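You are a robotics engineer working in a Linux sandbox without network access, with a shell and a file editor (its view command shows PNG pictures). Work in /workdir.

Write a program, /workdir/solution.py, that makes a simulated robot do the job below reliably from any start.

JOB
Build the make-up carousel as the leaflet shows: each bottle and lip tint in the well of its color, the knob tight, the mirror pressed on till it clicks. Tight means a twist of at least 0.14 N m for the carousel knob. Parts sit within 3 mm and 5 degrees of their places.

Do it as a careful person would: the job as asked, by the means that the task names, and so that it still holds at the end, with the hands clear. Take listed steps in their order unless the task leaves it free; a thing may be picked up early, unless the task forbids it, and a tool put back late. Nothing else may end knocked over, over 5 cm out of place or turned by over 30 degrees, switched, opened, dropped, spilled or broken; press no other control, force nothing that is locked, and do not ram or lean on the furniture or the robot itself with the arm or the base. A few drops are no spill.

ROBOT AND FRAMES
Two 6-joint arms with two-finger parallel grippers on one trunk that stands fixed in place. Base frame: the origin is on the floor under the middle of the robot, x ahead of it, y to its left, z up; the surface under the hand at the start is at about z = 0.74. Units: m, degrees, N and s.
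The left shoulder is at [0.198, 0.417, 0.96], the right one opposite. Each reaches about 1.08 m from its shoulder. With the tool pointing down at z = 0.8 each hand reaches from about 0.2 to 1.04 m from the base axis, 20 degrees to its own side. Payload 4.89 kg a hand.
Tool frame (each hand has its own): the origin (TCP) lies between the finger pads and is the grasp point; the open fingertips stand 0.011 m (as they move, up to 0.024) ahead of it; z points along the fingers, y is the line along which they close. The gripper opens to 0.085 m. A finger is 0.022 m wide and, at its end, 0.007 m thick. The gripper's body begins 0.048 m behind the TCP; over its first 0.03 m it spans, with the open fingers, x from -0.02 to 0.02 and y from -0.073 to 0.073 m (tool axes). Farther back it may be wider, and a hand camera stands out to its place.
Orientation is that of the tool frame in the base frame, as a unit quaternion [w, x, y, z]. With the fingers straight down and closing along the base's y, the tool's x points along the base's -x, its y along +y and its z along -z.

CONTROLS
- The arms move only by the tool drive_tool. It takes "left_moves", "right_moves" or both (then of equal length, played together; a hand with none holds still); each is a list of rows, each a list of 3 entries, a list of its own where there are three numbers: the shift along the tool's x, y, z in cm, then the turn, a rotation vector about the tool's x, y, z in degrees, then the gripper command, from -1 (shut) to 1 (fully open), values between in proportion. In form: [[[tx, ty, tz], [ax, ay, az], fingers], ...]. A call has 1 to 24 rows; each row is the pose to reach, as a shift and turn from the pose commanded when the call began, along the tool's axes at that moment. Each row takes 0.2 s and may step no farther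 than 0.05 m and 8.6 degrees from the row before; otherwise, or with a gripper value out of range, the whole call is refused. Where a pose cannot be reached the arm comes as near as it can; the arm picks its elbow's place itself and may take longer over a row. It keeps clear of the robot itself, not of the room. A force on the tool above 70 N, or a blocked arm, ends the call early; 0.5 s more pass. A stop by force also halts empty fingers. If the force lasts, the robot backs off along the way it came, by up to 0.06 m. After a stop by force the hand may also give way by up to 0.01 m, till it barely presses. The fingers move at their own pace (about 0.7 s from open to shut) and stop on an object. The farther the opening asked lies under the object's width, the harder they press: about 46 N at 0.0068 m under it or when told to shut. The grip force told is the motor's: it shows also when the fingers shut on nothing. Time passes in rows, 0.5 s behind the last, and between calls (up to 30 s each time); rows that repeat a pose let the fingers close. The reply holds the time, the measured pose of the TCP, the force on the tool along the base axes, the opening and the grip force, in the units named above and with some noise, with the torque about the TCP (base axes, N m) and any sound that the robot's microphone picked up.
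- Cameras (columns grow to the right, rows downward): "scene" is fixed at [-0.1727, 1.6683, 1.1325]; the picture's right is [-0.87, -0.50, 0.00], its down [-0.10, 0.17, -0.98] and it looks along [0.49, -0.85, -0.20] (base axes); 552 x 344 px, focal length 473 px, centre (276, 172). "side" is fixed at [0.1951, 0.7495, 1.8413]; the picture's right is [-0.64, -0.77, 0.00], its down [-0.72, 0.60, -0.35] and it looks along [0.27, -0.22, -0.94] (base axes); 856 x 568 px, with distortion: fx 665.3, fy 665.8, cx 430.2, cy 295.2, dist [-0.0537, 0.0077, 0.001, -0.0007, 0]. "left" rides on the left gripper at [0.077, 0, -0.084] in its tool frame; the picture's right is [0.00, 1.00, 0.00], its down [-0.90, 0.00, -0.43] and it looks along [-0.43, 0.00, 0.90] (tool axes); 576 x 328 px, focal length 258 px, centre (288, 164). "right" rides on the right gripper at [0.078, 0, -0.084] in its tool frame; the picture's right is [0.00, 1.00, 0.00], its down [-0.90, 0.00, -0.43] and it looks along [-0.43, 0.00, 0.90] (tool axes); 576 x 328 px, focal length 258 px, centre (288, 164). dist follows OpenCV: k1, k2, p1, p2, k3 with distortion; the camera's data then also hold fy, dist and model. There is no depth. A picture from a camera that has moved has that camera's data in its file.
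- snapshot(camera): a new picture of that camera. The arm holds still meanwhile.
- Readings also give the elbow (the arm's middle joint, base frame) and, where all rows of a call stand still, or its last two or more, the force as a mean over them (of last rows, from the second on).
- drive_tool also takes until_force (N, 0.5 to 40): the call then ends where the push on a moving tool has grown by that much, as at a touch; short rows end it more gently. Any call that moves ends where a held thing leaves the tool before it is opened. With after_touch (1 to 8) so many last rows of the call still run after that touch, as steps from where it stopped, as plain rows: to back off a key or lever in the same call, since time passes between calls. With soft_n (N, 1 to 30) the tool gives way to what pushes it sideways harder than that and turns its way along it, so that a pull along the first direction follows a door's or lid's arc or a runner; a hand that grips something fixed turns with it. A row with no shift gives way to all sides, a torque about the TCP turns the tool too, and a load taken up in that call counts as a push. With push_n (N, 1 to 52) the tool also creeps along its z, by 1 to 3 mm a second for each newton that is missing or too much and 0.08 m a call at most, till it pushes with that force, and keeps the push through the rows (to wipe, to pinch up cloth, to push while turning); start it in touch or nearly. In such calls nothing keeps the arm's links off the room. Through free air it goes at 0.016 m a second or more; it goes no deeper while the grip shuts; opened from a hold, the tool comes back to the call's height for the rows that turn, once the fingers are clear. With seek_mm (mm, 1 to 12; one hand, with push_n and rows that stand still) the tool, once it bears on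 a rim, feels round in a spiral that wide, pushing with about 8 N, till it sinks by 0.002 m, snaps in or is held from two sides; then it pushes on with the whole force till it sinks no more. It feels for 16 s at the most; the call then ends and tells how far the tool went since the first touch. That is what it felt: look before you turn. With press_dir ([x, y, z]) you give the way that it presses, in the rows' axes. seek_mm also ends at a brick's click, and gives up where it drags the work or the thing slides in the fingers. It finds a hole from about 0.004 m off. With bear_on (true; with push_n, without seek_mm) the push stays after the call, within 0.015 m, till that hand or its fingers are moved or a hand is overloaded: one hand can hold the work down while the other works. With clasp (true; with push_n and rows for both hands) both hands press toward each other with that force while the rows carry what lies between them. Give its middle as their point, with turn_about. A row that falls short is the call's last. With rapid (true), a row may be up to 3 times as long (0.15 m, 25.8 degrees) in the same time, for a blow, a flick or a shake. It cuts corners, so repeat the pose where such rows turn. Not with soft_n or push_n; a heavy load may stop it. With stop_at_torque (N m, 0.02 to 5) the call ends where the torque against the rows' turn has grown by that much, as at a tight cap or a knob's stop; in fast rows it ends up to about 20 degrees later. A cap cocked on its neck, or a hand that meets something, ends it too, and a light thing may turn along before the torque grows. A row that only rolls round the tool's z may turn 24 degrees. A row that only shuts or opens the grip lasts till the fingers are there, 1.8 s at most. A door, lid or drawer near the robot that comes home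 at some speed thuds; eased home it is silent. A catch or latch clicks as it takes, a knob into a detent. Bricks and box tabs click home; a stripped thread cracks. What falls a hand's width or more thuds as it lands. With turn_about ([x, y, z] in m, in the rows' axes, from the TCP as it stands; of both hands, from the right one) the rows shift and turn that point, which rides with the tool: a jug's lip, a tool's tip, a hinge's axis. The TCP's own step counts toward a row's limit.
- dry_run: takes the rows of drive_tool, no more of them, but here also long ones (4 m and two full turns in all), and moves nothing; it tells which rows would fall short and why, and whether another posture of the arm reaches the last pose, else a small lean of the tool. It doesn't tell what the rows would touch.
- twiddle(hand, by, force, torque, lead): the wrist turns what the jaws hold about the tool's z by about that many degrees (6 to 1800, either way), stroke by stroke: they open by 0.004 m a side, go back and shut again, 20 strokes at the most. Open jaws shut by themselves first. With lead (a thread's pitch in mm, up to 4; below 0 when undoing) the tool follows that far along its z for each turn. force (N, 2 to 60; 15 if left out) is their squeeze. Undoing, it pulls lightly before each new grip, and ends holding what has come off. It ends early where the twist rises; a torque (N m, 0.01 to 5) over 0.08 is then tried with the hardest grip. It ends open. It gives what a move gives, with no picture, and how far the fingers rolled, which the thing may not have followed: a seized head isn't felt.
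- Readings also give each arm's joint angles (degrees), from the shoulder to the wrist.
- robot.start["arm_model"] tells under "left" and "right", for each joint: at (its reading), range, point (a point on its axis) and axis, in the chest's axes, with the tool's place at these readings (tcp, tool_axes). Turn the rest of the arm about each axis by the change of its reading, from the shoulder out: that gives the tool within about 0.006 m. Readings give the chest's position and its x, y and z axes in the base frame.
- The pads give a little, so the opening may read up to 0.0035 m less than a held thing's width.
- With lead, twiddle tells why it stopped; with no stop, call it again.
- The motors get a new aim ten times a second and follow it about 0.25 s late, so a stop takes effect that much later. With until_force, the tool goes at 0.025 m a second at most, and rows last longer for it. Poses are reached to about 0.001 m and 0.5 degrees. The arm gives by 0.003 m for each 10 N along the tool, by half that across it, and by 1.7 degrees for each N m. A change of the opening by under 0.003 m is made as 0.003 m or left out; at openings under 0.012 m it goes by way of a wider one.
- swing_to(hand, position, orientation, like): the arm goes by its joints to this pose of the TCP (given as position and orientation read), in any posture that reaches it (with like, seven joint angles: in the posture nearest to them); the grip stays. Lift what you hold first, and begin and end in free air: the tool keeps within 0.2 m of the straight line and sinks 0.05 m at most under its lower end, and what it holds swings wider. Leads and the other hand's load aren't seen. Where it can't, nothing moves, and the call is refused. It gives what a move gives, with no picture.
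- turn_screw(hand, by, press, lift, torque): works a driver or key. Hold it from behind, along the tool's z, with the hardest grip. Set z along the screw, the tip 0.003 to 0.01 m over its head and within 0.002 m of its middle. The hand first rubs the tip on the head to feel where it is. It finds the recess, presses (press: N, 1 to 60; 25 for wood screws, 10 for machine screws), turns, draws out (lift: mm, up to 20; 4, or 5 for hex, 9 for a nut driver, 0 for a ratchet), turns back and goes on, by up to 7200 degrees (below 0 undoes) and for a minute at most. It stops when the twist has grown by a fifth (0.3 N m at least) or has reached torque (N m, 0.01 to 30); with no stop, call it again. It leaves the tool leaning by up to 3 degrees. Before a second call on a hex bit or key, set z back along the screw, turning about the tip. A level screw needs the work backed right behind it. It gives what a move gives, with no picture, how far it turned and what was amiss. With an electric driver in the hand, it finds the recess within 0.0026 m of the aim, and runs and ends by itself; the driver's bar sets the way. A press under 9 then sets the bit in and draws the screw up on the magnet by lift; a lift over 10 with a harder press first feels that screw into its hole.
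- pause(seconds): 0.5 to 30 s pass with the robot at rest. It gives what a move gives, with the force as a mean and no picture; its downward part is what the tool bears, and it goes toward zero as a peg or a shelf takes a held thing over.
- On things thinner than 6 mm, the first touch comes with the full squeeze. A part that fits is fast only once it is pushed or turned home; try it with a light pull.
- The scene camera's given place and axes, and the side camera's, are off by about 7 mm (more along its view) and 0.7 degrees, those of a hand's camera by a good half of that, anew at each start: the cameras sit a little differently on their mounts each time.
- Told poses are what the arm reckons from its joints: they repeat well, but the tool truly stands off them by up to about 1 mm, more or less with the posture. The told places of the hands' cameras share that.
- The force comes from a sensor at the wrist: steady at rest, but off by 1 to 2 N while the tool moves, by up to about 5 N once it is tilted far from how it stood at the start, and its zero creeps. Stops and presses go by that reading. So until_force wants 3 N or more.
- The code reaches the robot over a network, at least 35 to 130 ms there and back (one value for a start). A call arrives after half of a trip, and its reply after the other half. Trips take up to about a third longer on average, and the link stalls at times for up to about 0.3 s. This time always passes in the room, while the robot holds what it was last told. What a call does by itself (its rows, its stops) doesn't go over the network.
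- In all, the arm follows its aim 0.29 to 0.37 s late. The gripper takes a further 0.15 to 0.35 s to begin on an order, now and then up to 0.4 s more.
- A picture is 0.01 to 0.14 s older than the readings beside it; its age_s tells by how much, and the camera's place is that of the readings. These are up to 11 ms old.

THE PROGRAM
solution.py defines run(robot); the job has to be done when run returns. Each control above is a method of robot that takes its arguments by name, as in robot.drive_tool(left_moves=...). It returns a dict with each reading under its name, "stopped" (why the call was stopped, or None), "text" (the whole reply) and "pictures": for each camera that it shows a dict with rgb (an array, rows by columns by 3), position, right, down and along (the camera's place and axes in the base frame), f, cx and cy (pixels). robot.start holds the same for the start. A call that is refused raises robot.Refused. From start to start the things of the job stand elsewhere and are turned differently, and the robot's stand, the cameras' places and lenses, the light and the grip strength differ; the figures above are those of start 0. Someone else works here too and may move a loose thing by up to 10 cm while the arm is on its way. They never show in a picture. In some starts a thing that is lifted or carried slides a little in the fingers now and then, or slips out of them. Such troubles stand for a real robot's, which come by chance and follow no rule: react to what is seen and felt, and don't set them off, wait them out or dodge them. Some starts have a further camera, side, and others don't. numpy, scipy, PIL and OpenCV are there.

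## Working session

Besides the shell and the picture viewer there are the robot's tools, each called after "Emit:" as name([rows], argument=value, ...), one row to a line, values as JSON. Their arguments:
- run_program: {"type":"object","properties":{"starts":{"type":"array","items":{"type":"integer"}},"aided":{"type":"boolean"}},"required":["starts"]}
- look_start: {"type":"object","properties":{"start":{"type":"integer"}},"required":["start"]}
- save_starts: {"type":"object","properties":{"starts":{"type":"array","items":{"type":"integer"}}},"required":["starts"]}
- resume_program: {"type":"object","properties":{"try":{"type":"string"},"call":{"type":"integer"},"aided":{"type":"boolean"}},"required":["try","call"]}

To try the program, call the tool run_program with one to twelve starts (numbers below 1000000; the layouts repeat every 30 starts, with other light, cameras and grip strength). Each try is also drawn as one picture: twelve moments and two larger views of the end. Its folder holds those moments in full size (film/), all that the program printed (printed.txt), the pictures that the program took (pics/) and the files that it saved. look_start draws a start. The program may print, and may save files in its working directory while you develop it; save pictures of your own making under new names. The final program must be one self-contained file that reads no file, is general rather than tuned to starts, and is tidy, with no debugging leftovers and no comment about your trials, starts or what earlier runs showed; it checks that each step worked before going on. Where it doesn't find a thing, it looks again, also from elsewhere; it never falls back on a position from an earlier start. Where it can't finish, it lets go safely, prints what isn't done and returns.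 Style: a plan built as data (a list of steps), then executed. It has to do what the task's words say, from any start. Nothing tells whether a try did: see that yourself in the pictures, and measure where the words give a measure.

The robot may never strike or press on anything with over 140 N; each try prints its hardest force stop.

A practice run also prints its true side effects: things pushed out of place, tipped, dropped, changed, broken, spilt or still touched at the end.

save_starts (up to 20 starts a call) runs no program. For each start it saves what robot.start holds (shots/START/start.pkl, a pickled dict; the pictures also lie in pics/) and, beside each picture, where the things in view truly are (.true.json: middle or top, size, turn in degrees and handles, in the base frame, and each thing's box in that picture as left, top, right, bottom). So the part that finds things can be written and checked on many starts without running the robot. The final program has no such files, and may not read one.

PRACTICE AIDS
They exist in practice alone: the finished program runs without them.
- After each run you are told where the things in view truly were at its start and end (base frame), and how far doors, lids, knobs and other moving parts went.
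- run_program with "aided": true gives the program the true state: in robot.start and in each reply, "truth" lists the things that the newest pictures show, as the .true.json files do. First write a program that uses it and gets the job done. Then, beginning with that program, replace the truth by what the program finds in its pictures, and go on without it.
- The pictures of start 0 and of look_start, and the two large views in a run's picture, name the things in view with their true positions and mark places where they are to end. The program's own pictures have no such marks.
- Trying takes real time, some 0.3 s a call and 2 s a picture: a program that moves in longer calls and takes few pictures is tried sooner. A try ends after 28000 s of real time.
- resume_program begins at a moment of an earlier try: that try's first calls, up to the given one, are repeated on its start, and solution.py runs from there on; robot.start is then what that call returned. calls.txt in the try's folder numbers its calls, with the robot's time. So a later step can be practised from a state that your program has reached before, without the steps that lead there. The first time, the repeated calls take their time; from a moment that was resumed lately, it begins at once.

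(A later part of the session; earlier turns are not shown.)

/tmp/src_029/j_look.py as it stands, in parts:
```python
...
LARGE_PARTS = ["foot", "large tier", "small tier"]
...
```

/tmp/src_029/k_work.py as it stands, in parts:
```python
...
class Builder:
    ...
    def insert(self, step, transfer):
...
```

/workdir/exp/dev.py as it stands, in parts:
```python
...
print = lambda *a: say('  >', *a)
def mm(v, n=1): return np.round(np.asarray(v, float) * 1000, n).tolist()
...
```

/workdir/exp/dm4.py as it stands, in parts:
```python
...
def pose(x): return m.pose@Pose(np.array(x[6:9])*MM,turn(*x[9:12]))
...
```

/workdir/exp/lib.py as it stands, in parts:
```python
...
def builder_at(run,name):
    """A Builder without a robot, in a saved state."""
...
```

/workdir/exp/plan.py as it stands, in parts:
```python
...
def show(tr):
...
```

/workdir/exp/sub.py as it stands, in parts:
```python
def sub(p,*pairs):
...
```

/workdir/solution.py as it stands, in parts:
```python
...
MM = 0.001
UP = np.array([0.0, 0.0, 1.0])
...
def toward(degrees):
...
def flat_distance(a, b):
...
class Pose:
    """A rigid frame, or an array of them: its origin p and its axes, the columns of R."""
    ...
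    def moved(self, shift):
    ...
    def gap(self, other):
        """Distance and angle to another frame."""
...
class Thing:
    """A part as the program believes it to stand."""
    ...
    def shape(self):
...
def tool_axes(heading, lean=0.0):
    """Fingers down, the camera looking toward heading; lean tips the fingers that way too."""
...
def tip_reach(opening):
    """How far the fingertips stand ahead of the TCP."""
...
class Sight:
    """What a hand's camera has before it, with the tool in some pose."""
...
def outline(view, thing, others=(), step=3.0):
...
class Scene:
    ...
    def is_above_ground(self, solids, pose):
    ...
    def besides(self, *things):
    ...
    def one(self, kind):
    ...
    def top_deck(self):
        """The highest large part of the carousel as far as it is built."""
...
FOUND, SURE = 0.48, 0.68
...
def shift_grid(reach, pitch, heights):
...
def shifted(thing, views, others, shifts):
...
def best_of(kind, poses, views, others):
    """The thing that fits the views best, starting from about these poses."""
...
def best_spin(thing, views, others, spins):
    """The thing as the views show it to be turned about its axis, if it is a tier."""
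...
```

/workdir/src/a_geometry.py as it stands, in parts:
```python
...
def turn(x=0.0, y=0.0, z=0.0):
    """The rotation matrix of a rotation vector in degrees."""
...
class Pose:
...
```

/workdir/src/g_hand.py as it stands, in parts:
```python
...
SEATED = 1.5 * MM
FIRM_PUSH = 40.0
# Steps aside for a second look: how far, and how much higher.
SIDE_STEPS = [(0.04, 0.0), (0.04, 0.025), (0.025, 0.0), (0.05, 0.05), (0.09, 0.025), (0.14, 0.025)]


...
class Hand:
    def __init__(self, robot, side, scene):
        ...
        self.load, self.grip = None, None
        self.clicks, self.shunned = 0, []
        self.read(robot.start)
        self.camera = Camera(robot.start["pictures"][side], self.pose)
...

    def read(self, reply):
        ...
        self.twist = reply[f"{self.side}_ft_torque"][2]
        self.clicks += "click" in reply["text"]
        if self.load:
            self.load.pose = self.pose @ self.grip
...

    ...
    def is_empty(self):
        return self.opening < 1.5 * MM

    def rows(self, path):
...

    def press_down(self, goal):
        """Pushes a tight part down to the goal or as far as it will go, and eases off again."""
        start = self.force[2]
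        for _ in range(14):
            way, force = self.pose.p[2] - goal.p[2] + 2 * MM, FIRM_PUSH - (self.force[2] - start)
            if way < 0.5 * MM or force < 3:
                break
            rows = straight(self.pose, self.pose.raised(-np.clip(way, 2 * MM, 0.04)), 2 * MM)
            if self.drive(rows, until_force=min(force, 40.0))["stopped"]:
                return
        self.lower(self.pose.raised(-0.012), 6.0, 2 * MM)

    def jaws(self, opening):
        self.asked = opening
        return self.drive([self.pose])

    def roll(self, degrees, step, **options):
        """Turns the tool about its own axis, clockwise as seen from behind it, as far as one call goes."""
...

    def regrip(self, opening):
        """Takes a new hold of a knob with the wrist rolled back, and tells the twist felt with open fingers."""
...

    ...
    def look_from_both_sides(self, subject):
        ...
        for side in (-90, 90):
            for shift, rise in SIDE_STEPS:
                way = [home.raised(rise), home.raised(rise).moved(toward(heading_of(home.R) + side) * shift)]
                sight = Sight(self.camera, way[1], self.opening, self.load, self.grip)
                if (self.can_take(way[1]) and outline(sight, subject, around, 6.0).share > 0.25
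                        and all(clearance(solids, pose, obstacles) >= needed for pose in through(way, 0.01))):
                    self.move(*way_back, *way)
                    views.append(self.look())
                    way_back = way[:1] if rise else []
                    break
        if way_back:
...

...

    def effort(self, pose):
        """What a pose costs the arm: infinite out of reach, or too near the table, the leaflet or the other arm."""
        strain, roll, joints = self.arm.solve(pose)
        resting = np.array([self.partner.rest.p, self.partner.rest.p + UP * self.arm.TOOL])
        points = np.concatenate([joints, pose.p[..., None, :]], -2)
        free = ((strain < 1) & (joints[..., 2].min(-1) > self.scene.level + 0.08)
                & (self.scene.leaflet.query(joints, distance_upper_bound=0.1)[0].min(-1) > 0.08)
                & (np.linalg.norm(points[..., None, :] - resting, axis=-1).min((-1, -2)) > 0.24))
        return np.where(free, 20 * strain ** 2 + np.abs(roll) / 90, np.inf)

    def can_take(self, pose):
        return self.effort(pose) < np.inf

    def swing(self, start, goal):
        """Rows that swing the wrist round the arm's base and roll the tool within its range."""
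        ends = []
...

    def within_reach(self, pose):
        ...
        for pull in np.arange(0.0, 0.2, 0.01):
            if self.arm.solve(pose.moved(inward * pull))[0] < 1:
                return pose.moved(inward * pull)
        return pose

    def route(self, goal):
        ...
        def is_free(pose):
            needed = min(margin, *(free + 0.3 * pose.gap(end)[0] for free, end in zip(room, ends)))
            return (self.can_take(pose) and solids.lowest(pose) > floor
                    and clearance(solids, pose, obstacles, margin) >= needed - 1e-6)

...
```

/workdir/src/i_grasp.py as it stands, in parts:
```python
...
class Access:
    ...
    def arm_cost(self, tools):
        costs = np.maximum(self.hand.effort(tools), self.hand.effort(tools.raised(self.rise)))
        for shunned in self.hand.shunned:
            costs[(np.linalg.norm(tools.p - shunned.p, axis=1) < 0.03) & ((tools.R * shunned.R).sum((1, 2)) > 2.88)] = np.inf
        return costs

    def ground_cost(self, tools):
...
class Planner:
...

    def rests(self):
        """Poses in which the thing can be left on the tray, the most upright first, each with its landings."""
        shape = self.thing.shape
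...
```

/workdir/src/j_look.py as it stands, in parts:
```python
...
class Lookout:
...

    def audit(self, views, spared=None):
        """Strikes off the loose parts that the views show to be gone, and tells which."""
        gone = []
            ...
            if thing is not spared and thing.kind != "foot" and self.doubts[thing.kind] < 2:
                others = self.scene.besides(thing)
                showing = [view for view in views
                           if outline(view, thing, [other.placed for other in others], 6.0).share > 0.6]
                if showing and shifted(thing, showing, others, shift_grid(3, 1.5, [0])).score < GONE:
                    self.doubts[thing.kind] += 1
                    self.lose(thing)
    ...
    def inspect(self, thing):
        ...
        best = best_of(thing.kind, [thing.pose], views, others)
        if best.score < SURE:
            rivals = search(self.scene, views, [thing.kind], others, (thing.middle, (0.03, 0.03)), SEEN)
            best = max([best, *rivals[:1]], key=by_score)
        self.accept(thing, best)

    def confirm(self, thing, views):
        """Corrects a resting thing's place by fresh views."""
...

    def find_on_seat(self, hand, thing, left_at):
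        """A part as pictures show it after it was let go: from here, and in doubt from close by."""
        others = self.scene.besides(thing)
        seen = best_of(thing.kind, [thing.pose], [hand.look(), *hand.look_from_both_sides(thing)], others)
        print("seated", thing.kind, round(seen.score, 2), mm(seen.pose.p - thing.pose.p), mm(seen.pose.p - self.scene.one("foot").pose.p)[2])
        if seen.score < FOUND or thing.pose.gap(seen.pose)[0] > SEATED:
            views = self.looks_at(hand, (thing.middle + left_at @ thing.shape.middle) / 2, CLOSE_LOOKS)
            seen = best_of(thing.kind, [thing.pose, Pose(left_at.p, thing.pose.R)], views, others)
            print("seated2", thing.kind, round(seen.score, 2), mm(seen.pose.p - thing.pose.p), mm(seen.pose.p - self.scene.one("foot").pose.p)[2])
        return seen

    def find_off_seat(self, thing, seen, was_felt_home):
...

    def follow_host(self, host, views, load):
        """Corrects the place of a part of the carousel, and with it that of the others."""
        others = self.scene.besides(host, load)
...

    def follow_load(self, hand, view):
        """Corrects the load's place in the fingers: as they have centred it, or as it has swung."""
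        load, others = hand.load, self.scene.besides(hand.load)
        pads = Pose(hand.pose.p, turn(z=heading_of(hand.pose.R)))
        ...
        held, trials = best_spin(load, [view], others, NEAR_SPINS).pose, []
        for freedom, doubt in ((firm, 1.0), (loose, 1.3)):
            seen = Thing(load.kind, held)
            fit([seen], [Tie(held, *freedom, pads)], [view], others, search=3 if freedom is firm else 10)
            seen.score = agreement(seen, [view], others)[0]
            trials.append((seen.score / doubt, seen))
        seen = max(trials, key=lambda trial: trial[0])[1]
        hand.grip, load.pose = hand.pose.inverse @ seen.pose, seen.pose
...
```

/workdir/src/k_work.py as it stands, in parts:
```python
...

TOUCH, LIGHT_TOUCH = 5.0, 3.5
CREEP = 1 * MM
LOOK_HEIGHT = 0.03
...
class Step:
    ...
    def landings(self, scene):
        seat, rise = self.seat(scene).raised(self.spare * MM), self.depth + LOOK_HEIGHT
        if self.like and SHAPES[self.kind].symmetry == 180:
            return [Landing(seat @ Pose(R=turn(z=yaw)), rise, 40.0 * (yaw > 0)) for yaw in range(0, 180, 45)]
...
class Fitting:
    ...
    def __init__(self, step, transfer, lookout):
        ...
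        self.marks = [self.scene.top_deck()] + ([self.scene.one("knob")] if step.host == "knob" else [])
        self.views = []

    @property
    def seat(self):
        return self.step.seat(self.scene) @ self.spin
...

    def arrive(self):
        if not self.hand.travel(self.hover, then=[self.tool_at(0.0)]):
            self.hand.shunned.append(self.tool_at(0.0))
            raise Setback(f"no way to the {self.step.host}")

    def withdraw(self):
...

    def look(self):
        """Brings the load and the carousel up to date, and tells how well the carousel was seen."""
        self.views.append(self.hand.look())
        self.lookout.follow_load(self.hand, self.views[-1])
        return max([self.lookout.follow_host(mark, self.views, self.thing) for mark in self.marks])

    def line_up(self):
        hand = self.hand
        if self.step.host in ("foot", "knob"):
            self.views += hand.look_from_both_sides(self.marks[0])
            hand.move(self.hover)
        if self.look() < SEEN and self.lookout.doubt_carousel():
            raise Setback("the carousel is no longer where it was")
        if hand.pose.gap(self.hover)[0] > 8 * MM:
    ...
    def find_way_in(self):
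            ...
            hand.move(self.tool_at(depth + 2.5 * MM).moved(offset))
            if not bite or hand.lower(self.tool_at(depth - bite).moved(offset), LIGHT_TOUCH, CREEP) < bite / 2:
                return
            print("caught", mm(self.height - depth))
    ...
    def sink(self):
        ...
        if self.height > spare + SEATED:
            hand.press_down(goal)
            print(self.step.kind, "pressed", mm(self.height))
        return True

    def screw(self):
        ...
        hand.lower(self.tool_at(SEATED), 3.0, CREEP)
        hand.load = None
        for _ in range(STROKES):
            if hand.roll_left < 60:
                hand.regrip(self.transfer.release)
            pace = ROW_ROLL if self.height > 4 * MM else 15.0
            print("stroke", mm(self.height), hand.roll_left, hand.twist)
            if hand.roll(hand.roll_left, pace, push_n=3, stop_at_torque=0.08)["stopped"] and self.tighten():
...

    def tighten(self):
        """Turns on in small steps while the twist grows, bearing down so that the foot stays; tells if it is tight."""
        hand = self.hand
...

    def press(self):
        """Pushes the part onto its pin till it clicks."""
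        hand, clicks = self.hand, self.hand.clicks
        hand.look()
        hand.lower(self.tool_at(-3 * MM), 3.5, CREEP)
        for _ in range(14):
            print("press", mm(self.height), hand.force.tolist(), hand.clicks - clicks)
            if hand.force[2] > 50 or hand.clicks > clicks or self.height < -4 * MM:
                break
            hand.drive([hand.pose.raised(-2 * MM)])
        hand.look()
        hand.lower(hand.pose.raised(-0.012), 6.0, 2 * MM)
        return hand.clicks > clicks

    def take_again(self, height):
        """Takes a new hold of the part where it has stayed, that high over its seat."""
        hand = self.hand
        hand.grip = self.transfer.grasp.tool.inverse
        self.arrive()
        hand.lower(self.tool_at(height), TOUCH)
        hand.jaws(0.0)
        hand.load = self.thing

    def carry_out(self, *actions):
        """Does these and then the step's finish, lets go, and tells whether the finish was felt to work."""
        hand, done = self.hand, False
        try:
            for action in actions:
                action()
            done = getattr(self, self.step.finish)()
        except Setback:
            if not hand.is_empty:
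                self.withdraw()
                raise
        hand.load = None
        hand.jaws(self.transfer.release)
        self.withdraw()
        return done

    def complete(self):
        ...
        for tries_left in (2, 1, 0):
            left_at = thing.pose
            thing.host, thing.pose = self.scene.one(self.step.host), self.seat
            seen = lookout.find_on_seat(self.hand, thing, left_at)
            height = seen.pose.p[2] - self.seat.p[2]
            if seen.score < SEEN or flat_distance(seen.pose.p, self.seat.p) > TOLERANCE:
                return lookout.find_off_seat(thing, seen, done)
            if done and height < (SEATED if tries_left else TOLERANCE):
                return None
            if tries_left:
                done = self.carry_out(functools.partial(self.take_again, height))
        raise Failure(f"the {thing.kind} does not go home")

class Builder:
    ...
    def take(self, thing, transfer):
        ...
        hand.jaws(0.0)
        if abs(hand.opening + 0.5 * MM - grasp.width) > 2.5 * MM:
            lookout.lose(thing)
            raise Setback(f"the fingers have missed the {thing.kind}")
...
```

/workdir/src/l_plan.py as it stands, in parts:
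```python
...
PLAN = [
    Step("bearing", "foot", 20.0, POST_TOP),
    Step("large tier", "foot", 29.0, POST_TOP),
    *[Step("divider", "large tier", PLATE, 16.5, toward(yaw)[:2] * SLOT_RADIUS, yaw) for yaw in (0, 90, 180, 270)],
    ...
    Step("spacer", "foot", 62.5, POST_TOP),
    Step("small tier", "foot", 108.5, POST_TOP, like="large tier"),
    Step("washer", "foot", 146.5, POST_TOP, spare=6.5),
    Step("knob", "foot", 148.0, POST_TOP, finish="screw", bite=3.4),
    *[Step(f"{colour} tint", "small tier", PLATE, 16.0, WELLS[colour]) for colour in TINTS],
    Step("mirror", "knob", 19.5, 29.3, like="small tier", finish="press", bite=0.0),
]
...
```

```bash
cd /workdir; ./lg 030_start8 170 | sed -n '/^CP 10/,$p' | head -40; ./lg 030_start2 150 | sed -n '/^CP 18/,$p' | grep -v "^#" | head -50
```

```text
CP 10 call 532 t=727 cpu=86 pic=149 spacer
seen spacer 0.66 [-0.29,-0.44,1.43] [-0.3,1.1,0.5] t90
take #543 spacer left c29 lean 45 world 45/45 tip [0,3.0,30.0] gap 6
! take no way to the spacer
> Trying again: no way to the spacer.
seen spacer 0.00 [-8.85,4.91,3.17] [0,0,0] t90
! accept the spacer is no longer where it was
> Trying again: the spacer is no longer where it was.
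> Trying again: the spacer is nowhere to be seen.
> Trying again: the spacer is nowhere to be seen.
> Trying again: the spacer is nowhere to be seen.
> Trying again: the spacer is nowhere to be seen.
> Trying again: the spacer is nowhere to be seen.
> Trying again: the spacer is nowhere to be seen.
> Trying again: the spacer is nowhere to be seen.
> Trying again: the spacer is nowhere to be seen.
> Stopping: the spacer could not be put in its place. Not done: spacer,small tier,washer,knob,pink tint,orange tint,purple tint,brown tint,mirror.
CP 18 call 793 t=1104 cpu=103 pic=225 mirror
seen mirror 0.73 [-0.54,0.84,0.85] [0.5,0.7,0] t105
take #802 mirror left c23 lean 60 world 46/60 tip [0,1.0,33.0] gap 6
! take no way to the mirror
> Trying again: no way to the mirror.
seen mirror 0.73 [-0.01,-0.07,-0.26] [-0.3,0.2,0] t105
take #814 mirror left c38 lean -53 world 53/53 tip [0,2.0,34.0] gap 6
! take no way to the mirror
> Trying again: no way to the mirror.
seen mirror 0.73 [0.22,-0.2,-0.01] [-0.1,-0.3,-0.1] t105
take #826 mirror right c2 lean -105 world 7/8 tip [0,-5.0,42.0] gap 6
seen mirror 0.74 [0.74,-0.35,-0.86] [0,-0.1,0.2] t105
seen mirror 0.75 [0.18,0.18,-0.63] [2.9,0.4,0.7] t105
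seen mirror 0.76 [-0.1,0.16,0.19] [-0.1,0.7,-0.2] t104
load p245 0.74 [-0.02,0.01,0.05] [0,0,-0.2] w52.0 
> Trying again: the mirror has slipped out of the fingers.
seen mirror 0.71 [-0.01,0.44,0.02] [-1.8,-3.0,1.3] t96
take #884 mirror right c21 lean 45 world 51/45 tip [0,3.0,34.0] gap 6
seen mirror 0.74 [0.23,-0.5,-0.22] [0.3,0,-0.3] t96
seen mirror 0.76 [1.11,0.03,-1.28] [-0.9,2.0,-0.7] t98
seen mirror 0.77 [-0.08,0.05,-0.07] [0,-0.2,0.1] t98
load p256 0.81 [-0.22,-0.04,0.09] [0,0,0] w52.0 
load p259 0.76 [-0.02,-0.06,0.07] [-0.2,0,-0.2] w52.0 
host small tier 0.55 [0.11,-0.34,-0.23] [-1.5,0,-1.5]
host knob 0.57 [-1.65,0.04,-0.6] [0,0,0]
load p260 0.71 [-0.01,-0.02,0.08] [0.2,0,0.2] w52.0 
host small tier 0.54 [0.96,0.49,0.3] [0.4,0,0.4]
host knob 0.66 [-0.23,-0.51,-1.46] [0,0,0]
> press 2.5 [-1.1,1.8,2.5] 0
> press 2.5 [-1.3,1.4,4.9] 0
> press 2.3 [-3.8,1.6,7.9] 0
> press 2.1 [-4.1,1.0,11.5] 0
> press 2.0 [-4.3,0.7,13.6] 0
> press 1.7 [-4.6,0,16.8] 0
> press 1.1 [-5.8,0,20.1] 0
> press 1.1 [-4.4,-0.1,23.3] 0
> press 0.9 [-4.3,-0.8,27.0] 0
> press 0.2 [-4.0,-0.4,29.9] 0
> press -0.1 [-3.6,0.3,32.9] 0
> press -0.3 [-4.2,0.1,36.3] 0
> press -0.5 [-4.4,-0.6,37.7] 0
> press -5.9 [-4.3,0.8,32.9] 0
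> seated mirror 0.68 [0.4,0.9,0.6] 170.9
> press 1.2 [0.4,2.5,2.0] 0
> press 1.1 [1.3,4.2,5.4] 0
> press 1.1 [1.4,3.9,8.4] 0
> press 1.0 [0.8,3.4,12.3] 0
> press 0.9 [1.1,3.4,15.7] 0
> press 0.9 [0.7,3.1,17.5] 0
> press 0.8 [1.1,3.0,20.8] 0
```

View /workdir/shots/8/pics/000_scene.png

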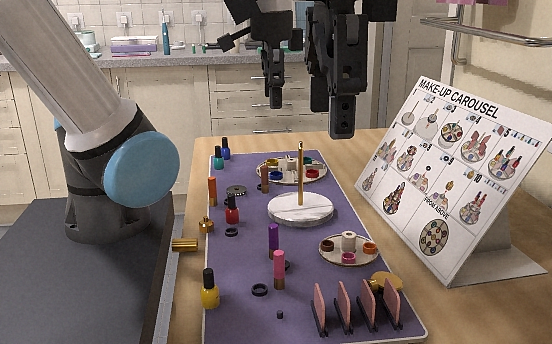

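```bash
cd /workdir; export OMP_NUM_THREADS=1 OPENBLAS_NUM_THREADS=1; sed -n '540,548p' runs/030_start8/calls.txt | cut -c1-200; grep -n "" runs/030_start2/calls.txt | sed -n '800,806p' | cut -c1-200; cd exp; cat > t1.py <<'E'
from lib import *
from plan import show
for run,n,i in (('030_start8','st/152',10),('030_start2','st/228',18)):
    b=builder_at(run,n); th=b.scene.loose(PLAN[i].kind)[0]; print(th.pose.p,th.pose.axis, b.hands[0].pose.p)
    for h in b.hands:
      for k in range(4):
        tr=Planner(h,th).transfer(PLAN[i].landings(b.scene))
        if not tr: print(h.side,None); break
        tool=tr.source@tr.grasp.tool; h.opening=tr.opening
        r=h.route(tool.raised(HOVER))
        print(show(tr),np.round(tool.axis,2),'route',r and len(r),'strain',h.arm.solve(tool)[0], 'wrist',np.round(h.arm.wrist_centre(tool)-h.arm.base,2))
        h.shunned.append(tool)
E
python t1.py
```

```text
540 739.9 s dry_run
541 745.0 s drive_tool
542 747.2 s drive_tool
543 747.3 s snapshot
544 750.7 s drive_tool
545 751.8 s drive_tool
800:800 1111.6 s dry_run
801:801 1114.4 s drive_tool
802:802 1114.5 s snapshot
803:803 1115.1 s dry_run
804:804 1116.7 s drive_tool
805:805 1117.9 s drive_tool
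806:806 1118.0 s dry_run
[0.21937981 0.39971959 0.75441465] [-0.99667984  0.07975853  0.01636709] [0.2701 0.4243 0.8777]
left c27/10 world 46/45 tip [-0.0, 3.0, 30.0] gaps 6/6 goal t0 [-0.72  0.06 -0.7 ] route None strain 0.0 wrist [ 0.33 -0.03 -0.02]
left c34/6 world 38/53 tip [-0.0, 5.0, 27.0] gaps 6/6 goal t0 [-0.62  0.05 -0.78] route None strain 0.69624798352786 wrist [ 0.3  -0.03 -0.  ]
left c57/24 world 34/60 tip [-0.0, 0.0, 36.0] gaps 6/6 goal t0 [-0.49  0.26 -0.83] route None strain 0.877574033487182 wrist [ 0.28 -0.09  0.01]
left None
right c19/3 world 31/60 tip [-0.0, 7.0, 28.0] gaps 6/6 goal t0 [-0.51  0.04 -0.86] route 50 strain 0.0 wrist [0.28 0.81 0.02]
right c19/3 world 29/60 tip [-0.0, -7.0, 28.0] gaps 6/6 goal t0 [ 0.48 -0.04 -0.87] route 51 strain 0.0 wrist [0.   0.83 0.02]
right c22/4 world 52/37 tip [-0.0, -4.0, 20.0] gaps 6/6 goal t0 [ 0.78 -0.06 -0.62] route 51 strain 0.3281101609580219 wrist [-0.07  0.84 -0.04]
right c22/4 world 29/60 tip [-0.0, -7.0, 31.0] gaps 6/6 goal t0 [ 0.48 -0.04 -0.87] route 57 strain 0.0 wrist [-0.    0.83  0.02]
[ 0.46319357 -0.28665654  0.76215748] [-0.96595237 -0.02804962 -0.25719495] [ 0.4504 -0.2637  0.8556]
left c23/4 world 45/60 tip [-0.0, 1.0, 33.0] gaps 6/6 goal t0 [ 0.7   0.12 -0.7 ] route 11 strain 0.0 wrist [ 0.19 -0.74 -0.02]
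left c37/4 world 53/53 tip [0.0, 2.0, 34.0] gaps 6/6 goal t0 [ 0.79  0.12 -0.6 ] route 23 strain 0.27667716244596785 wrist [ 0.16 -0.74 -0.05]
left None
right None
```

```bash
cd /workdir; export OMP_NUM_THREADS=1 OPENBLAS_NUM_THREADS=1; cd exp; cat > t1.py <<'E'
from lib import *
from plan import show
b=builder_at('030_start8','st/152'); i=10; th=b.scene.loose(PLAN[i].kind)[0]; h=b.hands[0]
tr=Planner(h,th).transfer(PLAN[i].landings(b.scene)); tool=tr.source@tr.grasp.tool; goal=tool.raised(HOVER)
print(heading_of(h.pose.R),h.pose.axis,heading_of(goal.R),goal.axis,h.arm.solve(h.pose)[:2],h.arm.solve(goal)[:2])
for height in (0.88,0.95):
    a,b_=(h.within_reach(e.raised(max(0,height-e.p[2]))) for e in (h.pose,goal))
    for p in h.swing(a,b_): s=h.arm.solve(p); print(np.round(p.p,2),np.round(p.axis,2),round(heading_of(p.R)),np.round(s[0],2),np.round(s[1]),h.can_take(p))
    break
E
python t1.py
```

```text
-162.49351121577757 [-0.32311702 -0.10157162 -0.94089245] -4.575960689973698 [-0.71625575  0.05781727 -0.69543861] (np.float64(1.009304576702944), np.float64(165.13973246356875)) (np.float64(0.0), np.float64(-15.848229426858905))
[0.28 0.43 0.88] [-0.29 -0.05 -0.95] -170 0.97 158.0 True
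[0.29 0.44 0.88] [-0.26 -0.01 -0.97] -178 0.92 151.0 True
[0.3  0.45 0.88] [-0.21  0.02 -0.98] -185 0.88 144.0 True
[0.32 0.45 0.88] [-0.17  0.04 -0.98] -193 0.84 137.0 True
[0.33 0.45 0.88] [-0.12  0.05 -0.99] -200 0.8 130.0 True
[0.34 0.45 0.88] [-0.08  0.04 -1.  ] -208 0.75 123.0 True
[0.35 0.44 0.88] [-0.04  0.03 -1.  ] -216 0.71 115.0 True
[0.36 0.43 0.88] [-0.  0. -1.] -223 0.67 108.0 True
[0.37 0.42 0.88] [ 0.03 -0.03 -1.  ] -231 0.62 101.0 True
[0.38 0.41 0.88] [ 0.04 -0.07 -1.  ] -238 0.58 94.0 True
[0.38 0.4  0.88] [ 0.05 -0.12 -0.99] -246 0.54 87.0 True
[0.38 0.38 0.88] [ 0.05 -0.16 -0.99] -253 0.5 80.0 True
[0.38 0.37 0.88] [ 0.03 -0.21 -0.98] -261 0.45 73.0 True
[0.38 0.36 0.88] [ 0.01 -0.25 -0.97] -269 0.41 66.0 True
[0.37 0.34 0.88] [-0.03 -0.29 -0.96] 84 0.37 58.0 True
[0.36 0.33 0.88] [-0.08 -0.33 -0.94] 76 0.33 51.0 True
[0.35 0.33 0.88] [-0.14 -0.35 -0.93] 69 0.28 43.0 True
[0.33 0.32 0.88] [-0.2  -0.36 -0.91] 61 0.24 36.0 True
[0.32 0.32 0.88] [-0.27 -0.37 -0.89] 54 0.2 29.0 True
[0.3  0.32 0.88] [-0.34 -0.35 -0.87] 46 0.15 22.0 True
[0.28 0.32 0.88] [-0.42 -0.33 -0.85] 38 0.11 15.0 True
[0.27 0.33 0.88] [-0.49 -0.29 -0.82] 31 0.07 9.0 True
[0.25 0.34 0.88] [-0.55 -0.24 -0.8 ] 23 0.03 3.0 True
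[0.24 0.35 0.88] [-0.61 -0.17 -0.77] 16 0.0 -3.0 True
[0.23 0.37 0.88] [-0.66 -0.09 -0.75] 8 0.0 -8.0 True
[0.22 0.39 0.88] [-0.7  -0.01 -0.72] 0 0.0 -13.0 True
[0.22 0.4  0.88] [-0.72  0.06 -0.7 ] -5 0.0 -16.0 True
```

```bash
cd /workdir; ./lg 030_start2 130 | sed -n '/^CP 13/,/^CP 17/p' | grep -E "^>|^take|^!" | head -48; grep -h -A3 "heard" runs/030_start2/log.txt | head -3 | cut -c1-250
```

```text
take #608 knob left c17 lean 0 world 0/0 tip [0,0,3.0] gap 6
> stroke 10.1 159.3 -0.04
> stroke 10.1 329.6 -0.05
> stroke 9.0 330.0 0
> stroke 7.7 330.1 -0.04
> stroke 6.9 330.0 -0.06
> stroke 5.6 330.3 -0.02
> stroke 4.4 329.8 -0.04
> twist 0.09 -0.04
> twist 0.11 -0.04
> twist 0.15 -0.04
> twist 0.12 -0.04
> twist 0.04 -0.04
> twist 0.06 -0.04
> twist 0.17 -0.04
> seated knob 0.75 [-0.3,-0.7,3.1] 151.1
> seated2 knob 0.72 [-0.1,-0.7,2.9] 150.9
> stroke 2.8 159.6 -0.05
> twist 0.18 -0.04
> seated knob 0.72 [-0.4,-0.8,2.9] 150.9
> seated2 knob 0.73 [-0.1,-0.6,2.8] 150.8
> stroke 3.6 159.3 -0.1
> twist 0.15 -0.03
> twist 0.17 -0.03
> twist 0.2 -0.03
> seated knob 0.73 [-0.1,0.1,2.9] 150.9
> seated2 knob 0.73 [0.1,-0.1,2.8] 150.8
    #918 drive {} z=967.6 F=[-5.8, 0.0, 20.1] w=52.0 | heard: snap
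  > press 1.1 [-5.8, 0.0, 20.1] 0
    #919 drive {} z=967.6 F=[-4.4, -0.1, 23.3] w=52.0 | 
```

```bash
cd /workdir; cat exp/sub.py; cat > /tmp/p1.py <<'E'
import sys; sys.path.insert(0,'/workdir/exp')
from sub import sub
sub('/workdir/src/g_hand.py',
('''FIRM_PUSH = 40.0
# Steps aside for a second look: how far, and how much higher.
SIDE_STEPS = [(0.04, 0.0), (0.04, 0.025), (0.025, 0.0), (0.05, 0.05), (0.09, 0.025), (0.14, 0.025)]
''','''# Steps for a second look: how far aside, back and up.
SIDE_STEPS = [(0.04, 0, 0), (0.04, 0, 0.025), (0.025, 0, 0), (0.05, 0, 0.05), (0.09, 0, 0.025), (0.05, 0.08, 0),
              (0.14, 0, 0.025), (0.14, 0.05, 0), (0.05, 0.16, 0), (0.2, 0.04, 0), (0.2, 0.1, 0)]
'''),
('''        self.clicks, self.shunned = 0, []
''','''        self.clicks, self.shunned, self.has_lost_hold = 0, [], False
'''),
('''        self.clicks += "click" in reply["text"]
''','''        self.clicks += any(sound in reply["text"].partition("heard:")[2] for sound in ("click", "snap"))
        self.has_lost_hold |= "left the tool" in reply["text"]
'''),
('''        return self.opening < 1.5 * MM
''','''        return self.has_lost_hold or self.opening < 1.5 * MM
'''),
('''    def press_down(self, goal):
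        """Pushes a tight part down to the goal or as far as it will go, and eases off again."""
        start = self.force[2]
        for _ in range(14):
            way, force = self.pose.p[2] - goal.p[2] + 2 * MM, FIRM_PUSH - (self.force[2] - start)
            if way < 0.5 * MM or force < 3:
                break
            rows = straight(self.pose, self.pose.raised(-np.clip(way, 2 * MM, 0.04)), 2 * MM)
            if self.drive(rows, until_force=min(force, 40.0))["stopped"]:
                return
        self.lower(self.pose.raised(-0.012), 6.0, 2 * MM)

    def jaws(self, opening):
        self.asked = opening
        return self.drive([self.pose])
''','''    def press_down(self, goal, limit):
        """Pushes down to the goal or till the push reaches the limit, and eases off again.

        The arm is springy, so its aim runs ahead of it while it pushes.
        """
        idle, aim = self.force[2], self.pose.p[2]
        for _ in range(16):
            way, spare = self.pose.p[2] - goal.p[2], limit - (self.force[2] - idle)
            if way < 0.5 * MM or spare < 3:
                break
            way = np.clip(way, 3 * MM, 0.04 if spare < 40 else 0.01)
            aim -= way
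            if self.drive(straight(self.pose, self.pose.raised(-way), 3 * MM), until_force=min(spare, 40.0))["stopped"]:
                return
        self.drive([self.pose.raised(self.pose.p[2] - aim)] * 2)

    def jaws(self, opening):
        self.asked = opening
        self.drive([self.pose])
        self.has_lost_hold = False
'''),
('''            for shift, rise in SIDE_STEPS:
                way = [home.raised(rise), home.raised(rise).moved(toward(heading_of(home.R) + side) * shift)]
''','''            for aside, back, rise in SIDE_STEPS:
                shift = toward(heading_of(home.R) + side) * aside - toward(heading_of(home.R)) * back
                way = [home.raised(rise), home.raised(rise).moved(shift)]
'''),
('''                    way_back = way[:1] if rise else []
''','''                    way_back = way[:1] if rise or back else []
'''),
('''    def effort(self, pose):
        """What a pose costs the arm: infinite out of reach, or too near the table, the leaflet or the other arm."""
''','''    def effort(self, pose, slack=0.0):
        """What a pose costs the arm: infinite out of reach, or too near the table, the leaflet or the other arm."""
'''),
('''        free = ((strain < 1) & (joints[..., 2].min(-1) > self.scene.level + 0.08)
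                & (self.scene.leaflet.query(joints, distance_upper_bound=0.1)[0].min(-1) > 0.08)
                & (np.linalg.norm(points[..., None, :] - resting, axis=-1).min((-1, -2)) > 0.24))
        return np.where(free, 20 * strain ** 2 + np.abs(roll) / 90, np.inf)

    def can_take(self, pose):
        return self.effort(pose) < np.inf
''','''        room = np.min([joints[..., 2].min(-1) - self.scene.level - 0.08,
                       self.scene.leaflet.query(joints, distance_upper_bound=0.1)[0].min(-1) - 0.08,
                       np.linalg.norm(points[..., None, :] - resting, axis=-1).min((-1, -2)) - 0.24], 0)
        return np.where(np.maximum(strain - 1, -room / 0.04) < slack, 20 * strain ** 2 + np.abs(roll) / 90, np.inf)

    def can_take(self, pose, slack=0.0):
        return self.effort(pose, slack) < np.inf
'''),
('''            return (self.can_take(pose) and solids.lowest(pose) > floor
''','''            return (self.can_take(pose, 0.15) and solids.lowest(pose) > floor
'''),
('''            if self.arm.solve(pose.moved(inward * pull))[0] < 1:
''','''            if self.arm.solve(pose.moved(inward * pull))[0] < 1.1:
'''),
)
sub('/workdir/src/i_grasp.py',
('''    def rests(self):
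''','''    def push(self, pose, opening, rise):
        """The tool's best pose with its fingertips on the middle of the thing's top, or None."""
        top, options = pose @ (UP * self.thing.shape.height), []
        for heading, lean in itertools.product(ALL_ROUND, (0, 20, -20, 38, 46, -46)):
            tool = Pose(top, tool_axes(heading, lean)) @ Pose([-np.sign(lean) * 11 * MM, 0, -tip_reach(opening)])
            cost = 0.2 * abs(lean) + max(self.hand.effort(tool), self.hand.effort(tool.raised(rise)))
            if cost < np.inf and not self.hand.shuns(tool) and self.scene.is_above_ground(gripper_solids(opening), tool):
                options.append((cost + self.room_cost(tool.raised(2 * MM), opening, opening, rise), tool))
        cost, tool = min(options, key=lambda option: option[0], default=(np.inf, None))
        return tool if cost < np.inf else None

    def rests(self):
'''),
('''        costs = np.maximum(self.hand.effort(tools), self.hand.effort(tools.raised(self.rise)))
        for shunned in self.hand.shunned:
            costs[(np.linalg.norm(tools.p - shunned.p, axis=1) < 0.03) & ((tools.R * shunned.R).sum((1, 2)) > 2.88)] = np.inf
        return costs
''','''        costs = np.maximum(self.hand.effort(tools), self.hand.effort(tools.raised(self.rise)))
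        return np.where(self.hand.shuns(tools), np.inf, costs)
'''))
sub('/workdir/src/g_hand.py',
('''    def swing(self, start, goal):
''','''    def shuns(self, pose):
        """Whether a pose lies near one to which no way was found."""
        return np.any([(np.linalg.norm(pose.p - other.p, axis=-1) < 0.03) & ((pose.R * other.R).sum((-1, -2)) > 2.88)
                       for other in self.shunned], 0)

    def swing(self, start, goal):
'''))
sub('/workdir/src/j_look.py',
('''                others = self.scene.besides(thing)
                showing = [view for view in views
                           if outline(view, thing, [other.placed for other in others], 6.0).share > 0.6]
                if showing and shifted(thing, showing, others, shift_grid(3, 1.5, [0])).score < GONE:
''','''                showing, others = self.showing(views, thing, 0.6), self.scene.besides(thing)
                if showing and shifted(thing, showing, others, shift_grid(3, 1.5, [0])).score < GONE:
'''),
('''    def audit(self, views, spared=None):
''','''    def showing(self, views, thing, share):
        """The views in which more than that share of the thing's edges should be seen."""
        return [view for view in views if outline(
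            view, thing, [other.placed for other in self.scene.besides(thing, view.load)], 6.0).share > share]

    def audit(self, views, spared=None):
'''),
('''        self.accept(thing, best)

    def confirm''','''        if views:
            self.accept(thing, best)

    def confirm'''),
('''        if best.score < SURE:
            rivals''','''        if views and best.score < SURE:
            rivals'''),
('''    def find_on_seat(self, hand, thing, left_at):
        """A part as pictures show it after it was let go: from here, and in doubt from close by."""
        others = self.scene.besides(thing)
        seen = best_of(thing.kind, [thing.pose], [hand.look(), *hand.look_from_both_sides(thing)], others)
        print("seated", thing.kind, round(seen.score, 2), mm(seen.pose.p - thing.pose.p), mm(seen.pose.p - self.scene.one("foot").pose.p)[2])
        if seen.score < FOUND or thing.pose.gap(seen.pose)[0] > SEATED:
            views = self.looks_at(hand, (thing.middle + left_at @ thing.shape.middle) / 2, CLOSE_LOOKS)
            seen = best_of(thing.kind, [thing.pose, Pose(left_at.p, thing.pose.R)], views, others)
            print("seated2", thing.kind, round(seen.score, 2), mm(seen.pose.p - thing.pose.p), mm(seen.pose.p - self.scene.one("foot").pose.p)[2])
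        return seen
''','''    def find_on_seat(self, hand, thing, drop):
        """A part that was let go that high over its seat, as pictures show it: from here, and in doubt from close by."""
        seen = self.find_below(thing, drop, [hand.look(), *hand.look_from_both_sides(thing)])
        if seen.score < FOUND or thing.pose.raised(-drop).gap(seen.pose)[0] > SEATED:
            seen = self.find_below(thing, drop, self.looks_at(hand, thing.middle - UP * drop / 2, CLOSE_LOOKS)) or seen
        return seen

    def find_below(self, thing, drop, views):
        if not views:
            return None
        others, deck = self.scene.besides(thing), self.scene.top_deck()
        if deck is not thing:
            self.follow_host(deck, views)
        poses = [thing.pose.raised(height - drop) for height in np.arange(0, drop + 0.012, 0.016)]
        poses.append(best_spin(Thing(thing.kind, poses[0]), views[-1:], others, ALL_SPINS).pose)
        return best_of(thing.kind, poses, views, others)
'''),
('''    def follow_host(self, host, views, load):
''','''    def follow_host(self, host, views, load=None):
'''),
('''    def follow_load(self, hand, view):
        """Corrects the load's place in the fingers: as they have centred it, or as it has swung."""
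''','''    def follow_load(self, hand, view, trust=1.3):
        """Corrects the load's place in the fingers: as they have centred it, which is trusted more, or as it has swung."""
'''),
('''        for freedom, doubt in ((firm, 1.0), (loose, 1.3)):
''','''        for freedom, weight in ((firm, trust), (loose, 1.0)):
'''),
('''            trials.append((seen.score / doubt, seen))
''','''            trials.append((seen.score * weight, seen))
'''))
sub('/workdir/src/k_work.py',
('''TOUCH, LIGHT_TOUCH = 5.0, 3.5
''','''TOUCH, LIGHT_TOUCH, HELD_PUSH, FINGERTIP_PUSH = 5.0, 3.5, 32.0, 52.0
STRADDLE = 16 * MM
'''),
('''        seat, rise = self.seat(scene).raised(self.spare * MM), self.depth + LOOK_HEIGHT
''','''        seat, rise = self.seat(scene).raised(self.spare * MM), self.depth - self.spare * MM + LOOK_HEIGHT
'''),
('''        self.views = []

    @property
    def seat''','''        self.views, self.clicks = [], self.hand.clicks

    @property
    def seat'''),
('''    def arrive(self):
        if not self.hand.travel(self.hover, then=[self.tool_at(0.0)]):
            self.hand.shunned.append(self.tool_at(0.0))
''','''    def arrive(self):
        lowest = self.tool_at(self.step.spare * MM if self.hand.load else 0.0)
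        if not self.hand.travel(self.hover, then=[lowest]):
            self.hand.shunned.append(lowest)
'''),
('''    def look(self):
        """Brings the load and the carousel up to date, and tells how well the carousel was seen."""
        self.views.append(self.hand.look())
        self.lookout.follow_load(self.hand, self.views[-1])
        return max([self.lookout.follow_host(mark, self.views, self.thing) for mark in self.marks])

    def line_up(self):
        hand = self.hand
        if self.step.host in ("foot", "knob"):
            self.views += hand.look_from_both_sides(self.marks[0])
            hand.move(self.hover)
        if self.look() < SEEN and self.lookout.doubt_carousel():
''','''    def look(self, **options):
        """Brings the load and the carousel up to date, and tells whether the carousel seems to be gone."""
        lookout = self.lookout
        self.views.append(self.hand.look())
        lookout.follow_load(self.hand, self.views[-1], **options)
        scores = [lookout.follow_host(mark, self.views, self.thing)
                  for mark in self.marks if lookout.showing(self.views, mark, 0.25)]
        return max(scores, default=SEEN) < SEEN

    def line_up(self):
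        hand = self.hand
        if self.step.host in ("foot", "knob") or not self.lookout.showing([hand.sight(hand.pose)], self.marks[0], 0.25):
            self.views += hand.look_from_both_sides(self.marks[0])
            hand.move(self.hover)
        if self.look() and self.lookout.doubt_carousel():
'''),
('''            if not bite or hand.lower(self.tool_at(depth - bite).moved(offset), LIGHT_TOUCH, CREEP) < bite / 2:
''','''            if hand.lower(self.tool_at(depth - bite).moved(offset), LIGHT_TOUCH, CREEP) < bite / 2:
'''),
('''            self.views = []
            self.look()
''','''            self.views = []
            self.look(trust=1.0)
'''),
('''            hand.press_down(goal)
            print(self.step.kind, "pressed", mm(self.height))
        return True
''','''            hand.press_down(goal, HELD_PUSH)
            print(self.step.kind, "pressed", mm(self.height))
        return True

    def push(self):
        """Starts a tight part on the post and sends it home with the fingertips."""
        self.sink()
        self.let_go()
        return self.push_home()

    def press(self):
        """Presses the part onto its pin, and tells whether it has clicked."""
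        self.hand.lower(self.tool_at(-3 * MM), LIGHT_TOUCH, CREEP)
        print("press touch", mm(self.height))
        self.hand.press_down(self.tool_at(-2 * MM), HELD_PUSH)
        return self.hand.clicks > self.clicks

    def push_home(self):
        """Pushes on the part's top with the fingertips, which straddle the post if it is on that."""
        hand, opening = self.hand, STRADDLE if self.step.host == "foot" else 0.0
        for _ in range(4):
            tool = Planner(hand, self.thing).push(self.seat, opening, self.step.depth + LOOK_HEIGHT)
            if tool is None:
                break
            hand.grip = tool.inverse @ self.seat
            hand.jaws(opening)
            if not hand.travel(self.hover, then=[tool]):
                hand.shunned.append(tool)
                continue
            hand.lower(tool.raised(-3 * MM), TOUCH)
            print("push touch", mm(self.height))
            hand.press_down(tool.raised(-3 * MM), FINGERTIP_PUSH)
            print("pushed", mm(self.height))
            self.thing.pose = hand.pose @ hand.grip
            self.withdraw()
            return self.step.finish != "press" or hand.clicks > self.clicks
        return False
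'''),
('''            pace = ROW_ROLL if self.height > 4 * MM else 15.0
''','''            pace = ROW_ROLL if self.height > 2 * MM else 15.0
'''),
('''    def press(self):
        """Pushes the part onto its pin till it clicks."""
        hand, clicks = self.hand, self.hand.clicks
        hand.look()
        hand.lower(self.tool_at(-3 * MM), 3.5, CREEP)
        for _ in range(14):
            print("press", mm(self.height), hand.force.tolist(), hand.clicks - clicks)
            if hand.force[2] > 50 or hand.clicks > clicks or self.height < -4 * MM:
                break
            hand.drive([hand.pose.raised(-2 * MM)])
        hand.look()
        hand.lower(hand.pose.raised(-0.012), 6.0, 2 * MM)
        return hand.clicks > clicks

    def take_again(self, height):
        """Takes a new hold of the part where it has stayed, that high over its seat."""
        hand = self.hand
        hand.grip = self.transfer.grasp.tool.inverse
        self.arrive()
        hand.lower(self.tool_at(height), TOUCH)
        hand.jaws(0.0)
        hand.load = self.thing
''','''    def take_again(self):
        """Takes a new hold of the part where it has stayed."""
        hand = self.hand
        hand.grip = self.transfer.grasp.tool.inverse
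        self.arrive()
        hand.lower(self.tool_at(self.thing.pose.p[2] - self.seat.p[2]), TOUCH)
        hand.jaws(0.0)
        hand.load = self.thing

    def let_go(self):
        self.hand.load = None
        self.hand.jaws(self.transfer.release)
        self.withdraw()
'''),
('''        hand, done = self.hand, False
        try:
            for action in actions:
                action()
            done = getattr(self, self.step.finish)()
        except Setback:
            if not hand.is_empty:
                self.withdraw()
                raise
        hand.load = None
        hand.jaws(self.transfer.release)
        self.withdraw()
        return done
''','''        done = False
        try:
            for action in actions:
                action()
            done = getattr(self, self.step.finish)()
        except Setback:
            if self.hand.load and not self.hand.is_empty:
                self.withdraw()
                raise
        self.let_go()
        return done
'''),
('''            left_at = thing.pose
            thing.host, thing.pose = self.scene.one(self.step.host), self.seat
            seen = lookout.find_on_seat(self.hand, thing, left_at)
            height = seen.pose.p[2] - self.seat.p[2]
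            if seen.score < SEEN or flat_distance(seen.pose.p, self.seat.p) > TOLERANCE:
                return lookout.find_off_seat(thing, seen, done)
            if done and height < (SEATED if tries_left else TOLERANCE):
                return None
            if tries_left:
                done = self.carry_out(functools.partial(self.take_again, height))
''','''            drop = np.clip(thing.pose.p[2] - self.seat.p[2], 0.0, self.step.depth)
            thing.host, thing.pose = self.scene.one(self.step.host), self.seat.raised(drop)
            seen = lookout.find_on_seat(self.hand, thing, drop)
            print("seated", thing.kind, round(seen.score, 2), mm(seen.pose.p - self.seat.p), mm(drop), done)
            height, thing.pose = seen.pose.p[2] - self.seat.p[2], self.seat
            if seen.score < SEEN or flat_distance(seen.pose.p, self.seat.p) > TOLERANCE:
                return lookout.find_off_seat(thing, seen, done and drop < self.step.spare * MM + TOLERANCE)
            thing.pose = Pose(self.seat.p, seen.pose.R if thing.kind in LARGE_PARTS else self.seat.R)
            if done and height < (SEATED if tries_left else TOLERANCE):
                return None
            if tries_left:
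                thing.pose = thing.pose.raised(height)
                done = self.carry_out(self.take_again) if self.step.finish == "screw" else self.push_home()
'''),
('''        hand.load = None
        for _ in range(STROKES):
''','''        hand.load, self.thing.pose = None, self.seat
        for _ in range(STROKES):
'''),
('''        if abs(hand.opening + 0.5 * MM - grasp.width) > 2.5 * MM:
''','''        if not 0.9 * grasp.width - 1.5 * MM < hand.opening < grasp.width + 2.5 * MM:
'''))
sub('/workdir/src/g_hand.py',
('''                sight = Sight(self.camera, way[1], self.opening, self.load, self.grip)
                if (self.can_take(way[1]) and outline(sight, subject, around, 6.0).share > 0.25
''','''                if (self.can_take(way[1]) and outline(self.sight(way[1]), subject, around, 6.0).share > 0.25
'''),
('''    def look(self):
''','''    def sight(self, pose):
        return Sight(self.camera, pose, self.opening, self.load, self.grip)

    def look(self):
'''))
sub('/workdir/src/l_plan.py',
('Step("bearing", "foot", 20.0, POST_TOP),','Step("bearing", "foot", 20.0, POST_TOP, finish="push", spare=117.0),'),
('29.0, POST_TOP','29.3, POST_TOP'),('108.5, POST_TOP','109.0, POST_TOP'),('146.5, POST_TOP, spare=6.5','147.2, POST_TOP, spare=5.8'),('148.0, POST_TOP','150.7, POST_TOP'),
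('19.5, 29.3, like="small tier", finish="press", bite=0.0','20.1, 29.3, like="small tier", finish="press", bite=4.5'))
E
python /tmp/p1.py && ./build.sh exp/dev.py && python -c "import ast;ast.parse(open('solution.py').read())"
```

```text
def sub(p,*pairs):
    s=open(p).read()
    for a,b in pairs:
        assert a in s,(p,a[:70])
        s=s.replace(a,b)
    open(p,'w').write(s)
```

```bash
cd /workdir; cat > /tmp/p2.py <<'E'
import sys; sys.path.insert(0,'/workdir/exp')
from sub import sub
sub('/workdir/src/k_work.py',
('''            if hand.roll_left < 60:
                hand.regrip(self.transfer.release)
''','''            if hand.roll_left < 60:
                self.regrip()
'''),
('''        hand = self.hand
        idle = hand.regrip(self.transfer.release)
''','''        hand, idle = self.hand, self.regrip()
'''),
('''    def tighten(self):
''','''    def regrip(self):
        """Takes a new hold with the wrist rolled back, and tells the twist felt with open fingers."""
        hand = self.hand
        held, back = hand.pose, hand.roll_left - 2 * ROLL_LIMIT
        hand.jaws(self.transfer.release)
        hand.roll(back, ROW_ROLL)
        hand.drive([held @ Pose(R=turn(z=back))] * 2)
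        idle = hand.twist
        hand.grasp(self.thing, self.transfer.grasp.width)
        return idle

    def tighten(self):
'''),
('''        hand.jaws(0.0)
        hand.load = self.thing
''','''        hand.grasp(self.thing, self.transfer.grasp.width)
        hand.load = self.thing
'''),
('''        hand.jaws(0.0)
        if not 0.9 * grasp.width - 1.5 * MM < hand.opening < grasp.width + 2.5 * MM:
            lookout.lose(thing)
            raise Setback(f"the fingers have missed the {thing.kind}")
''','''        try:
            hand.grasp(thing, grasp.width)
        except Setback:
            lookout.lose(thing)
            raise
'''))
s=open('/workdir/src/g_hand.py').read()
a=s.index('    def regrip(self'); b=s.index('    def sight(self')
s=s[:a]+s[b:]
open('/workdir/src/g_hand.py','w').write(s)
sub('/workdir/src/g_hand.py',
('''    def roll(self, degrees''','''    def grasp(self, thing, width):
        self.jaws(0.0)
        if not 0.9 * width - 1.5 * MM < self.opening < width + 2.5 * MM:
            raise Setback(f"the fingers have missed the {thing.kind}")

    def roll(self, degrees'''))
E
python /tmp/p2.py && ./build.sh exp/dev.py && echo '{"text":200}' > dev.json
export OMP_NUM_THREADS=1 OPENBLAS_NUM_THREADS=1; cd exp; python plan.py 030_start5,030_start8 0 | grep -E "start|bearing|STAGE|NONE"; cat > t1.py <<'E'
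from lib import *
b=builder_at('030_start5','cp00'); th=b.scene.one('bearing'); st=PLAN[0]; t0=time.time()
t=Planner(b.hands[0],th).push(st.seat(b.scene),STRADDLE,st.depth+LOOK_HEIGHT); print(t.p-b.scene.one('foot').pose.p,t.axis,time.time()-t0)
E
python t1.py
```

```text
030_start5 13s
 bearing t0: left c17/16 world 0/0 tip [0.0, 0.0, 3.0] gaps 6/6 goal t0 0.2s
030_start8 14s
 bearing t0: left c6/4 world 8/8 tip [0.0, 0.0, -0.0] gaps 6/6 goal t0 0.2s
 STAGE knob t0: left c23/12 world 37/38 tip [0.0, -7.0, 8.0] gaps 6/6 goal t0 0.5s
[-0.00429488  0.00427709  0.05444131] [ 0.4353384  -0.4353384  -0.78801075] 0.3564305305480957
```

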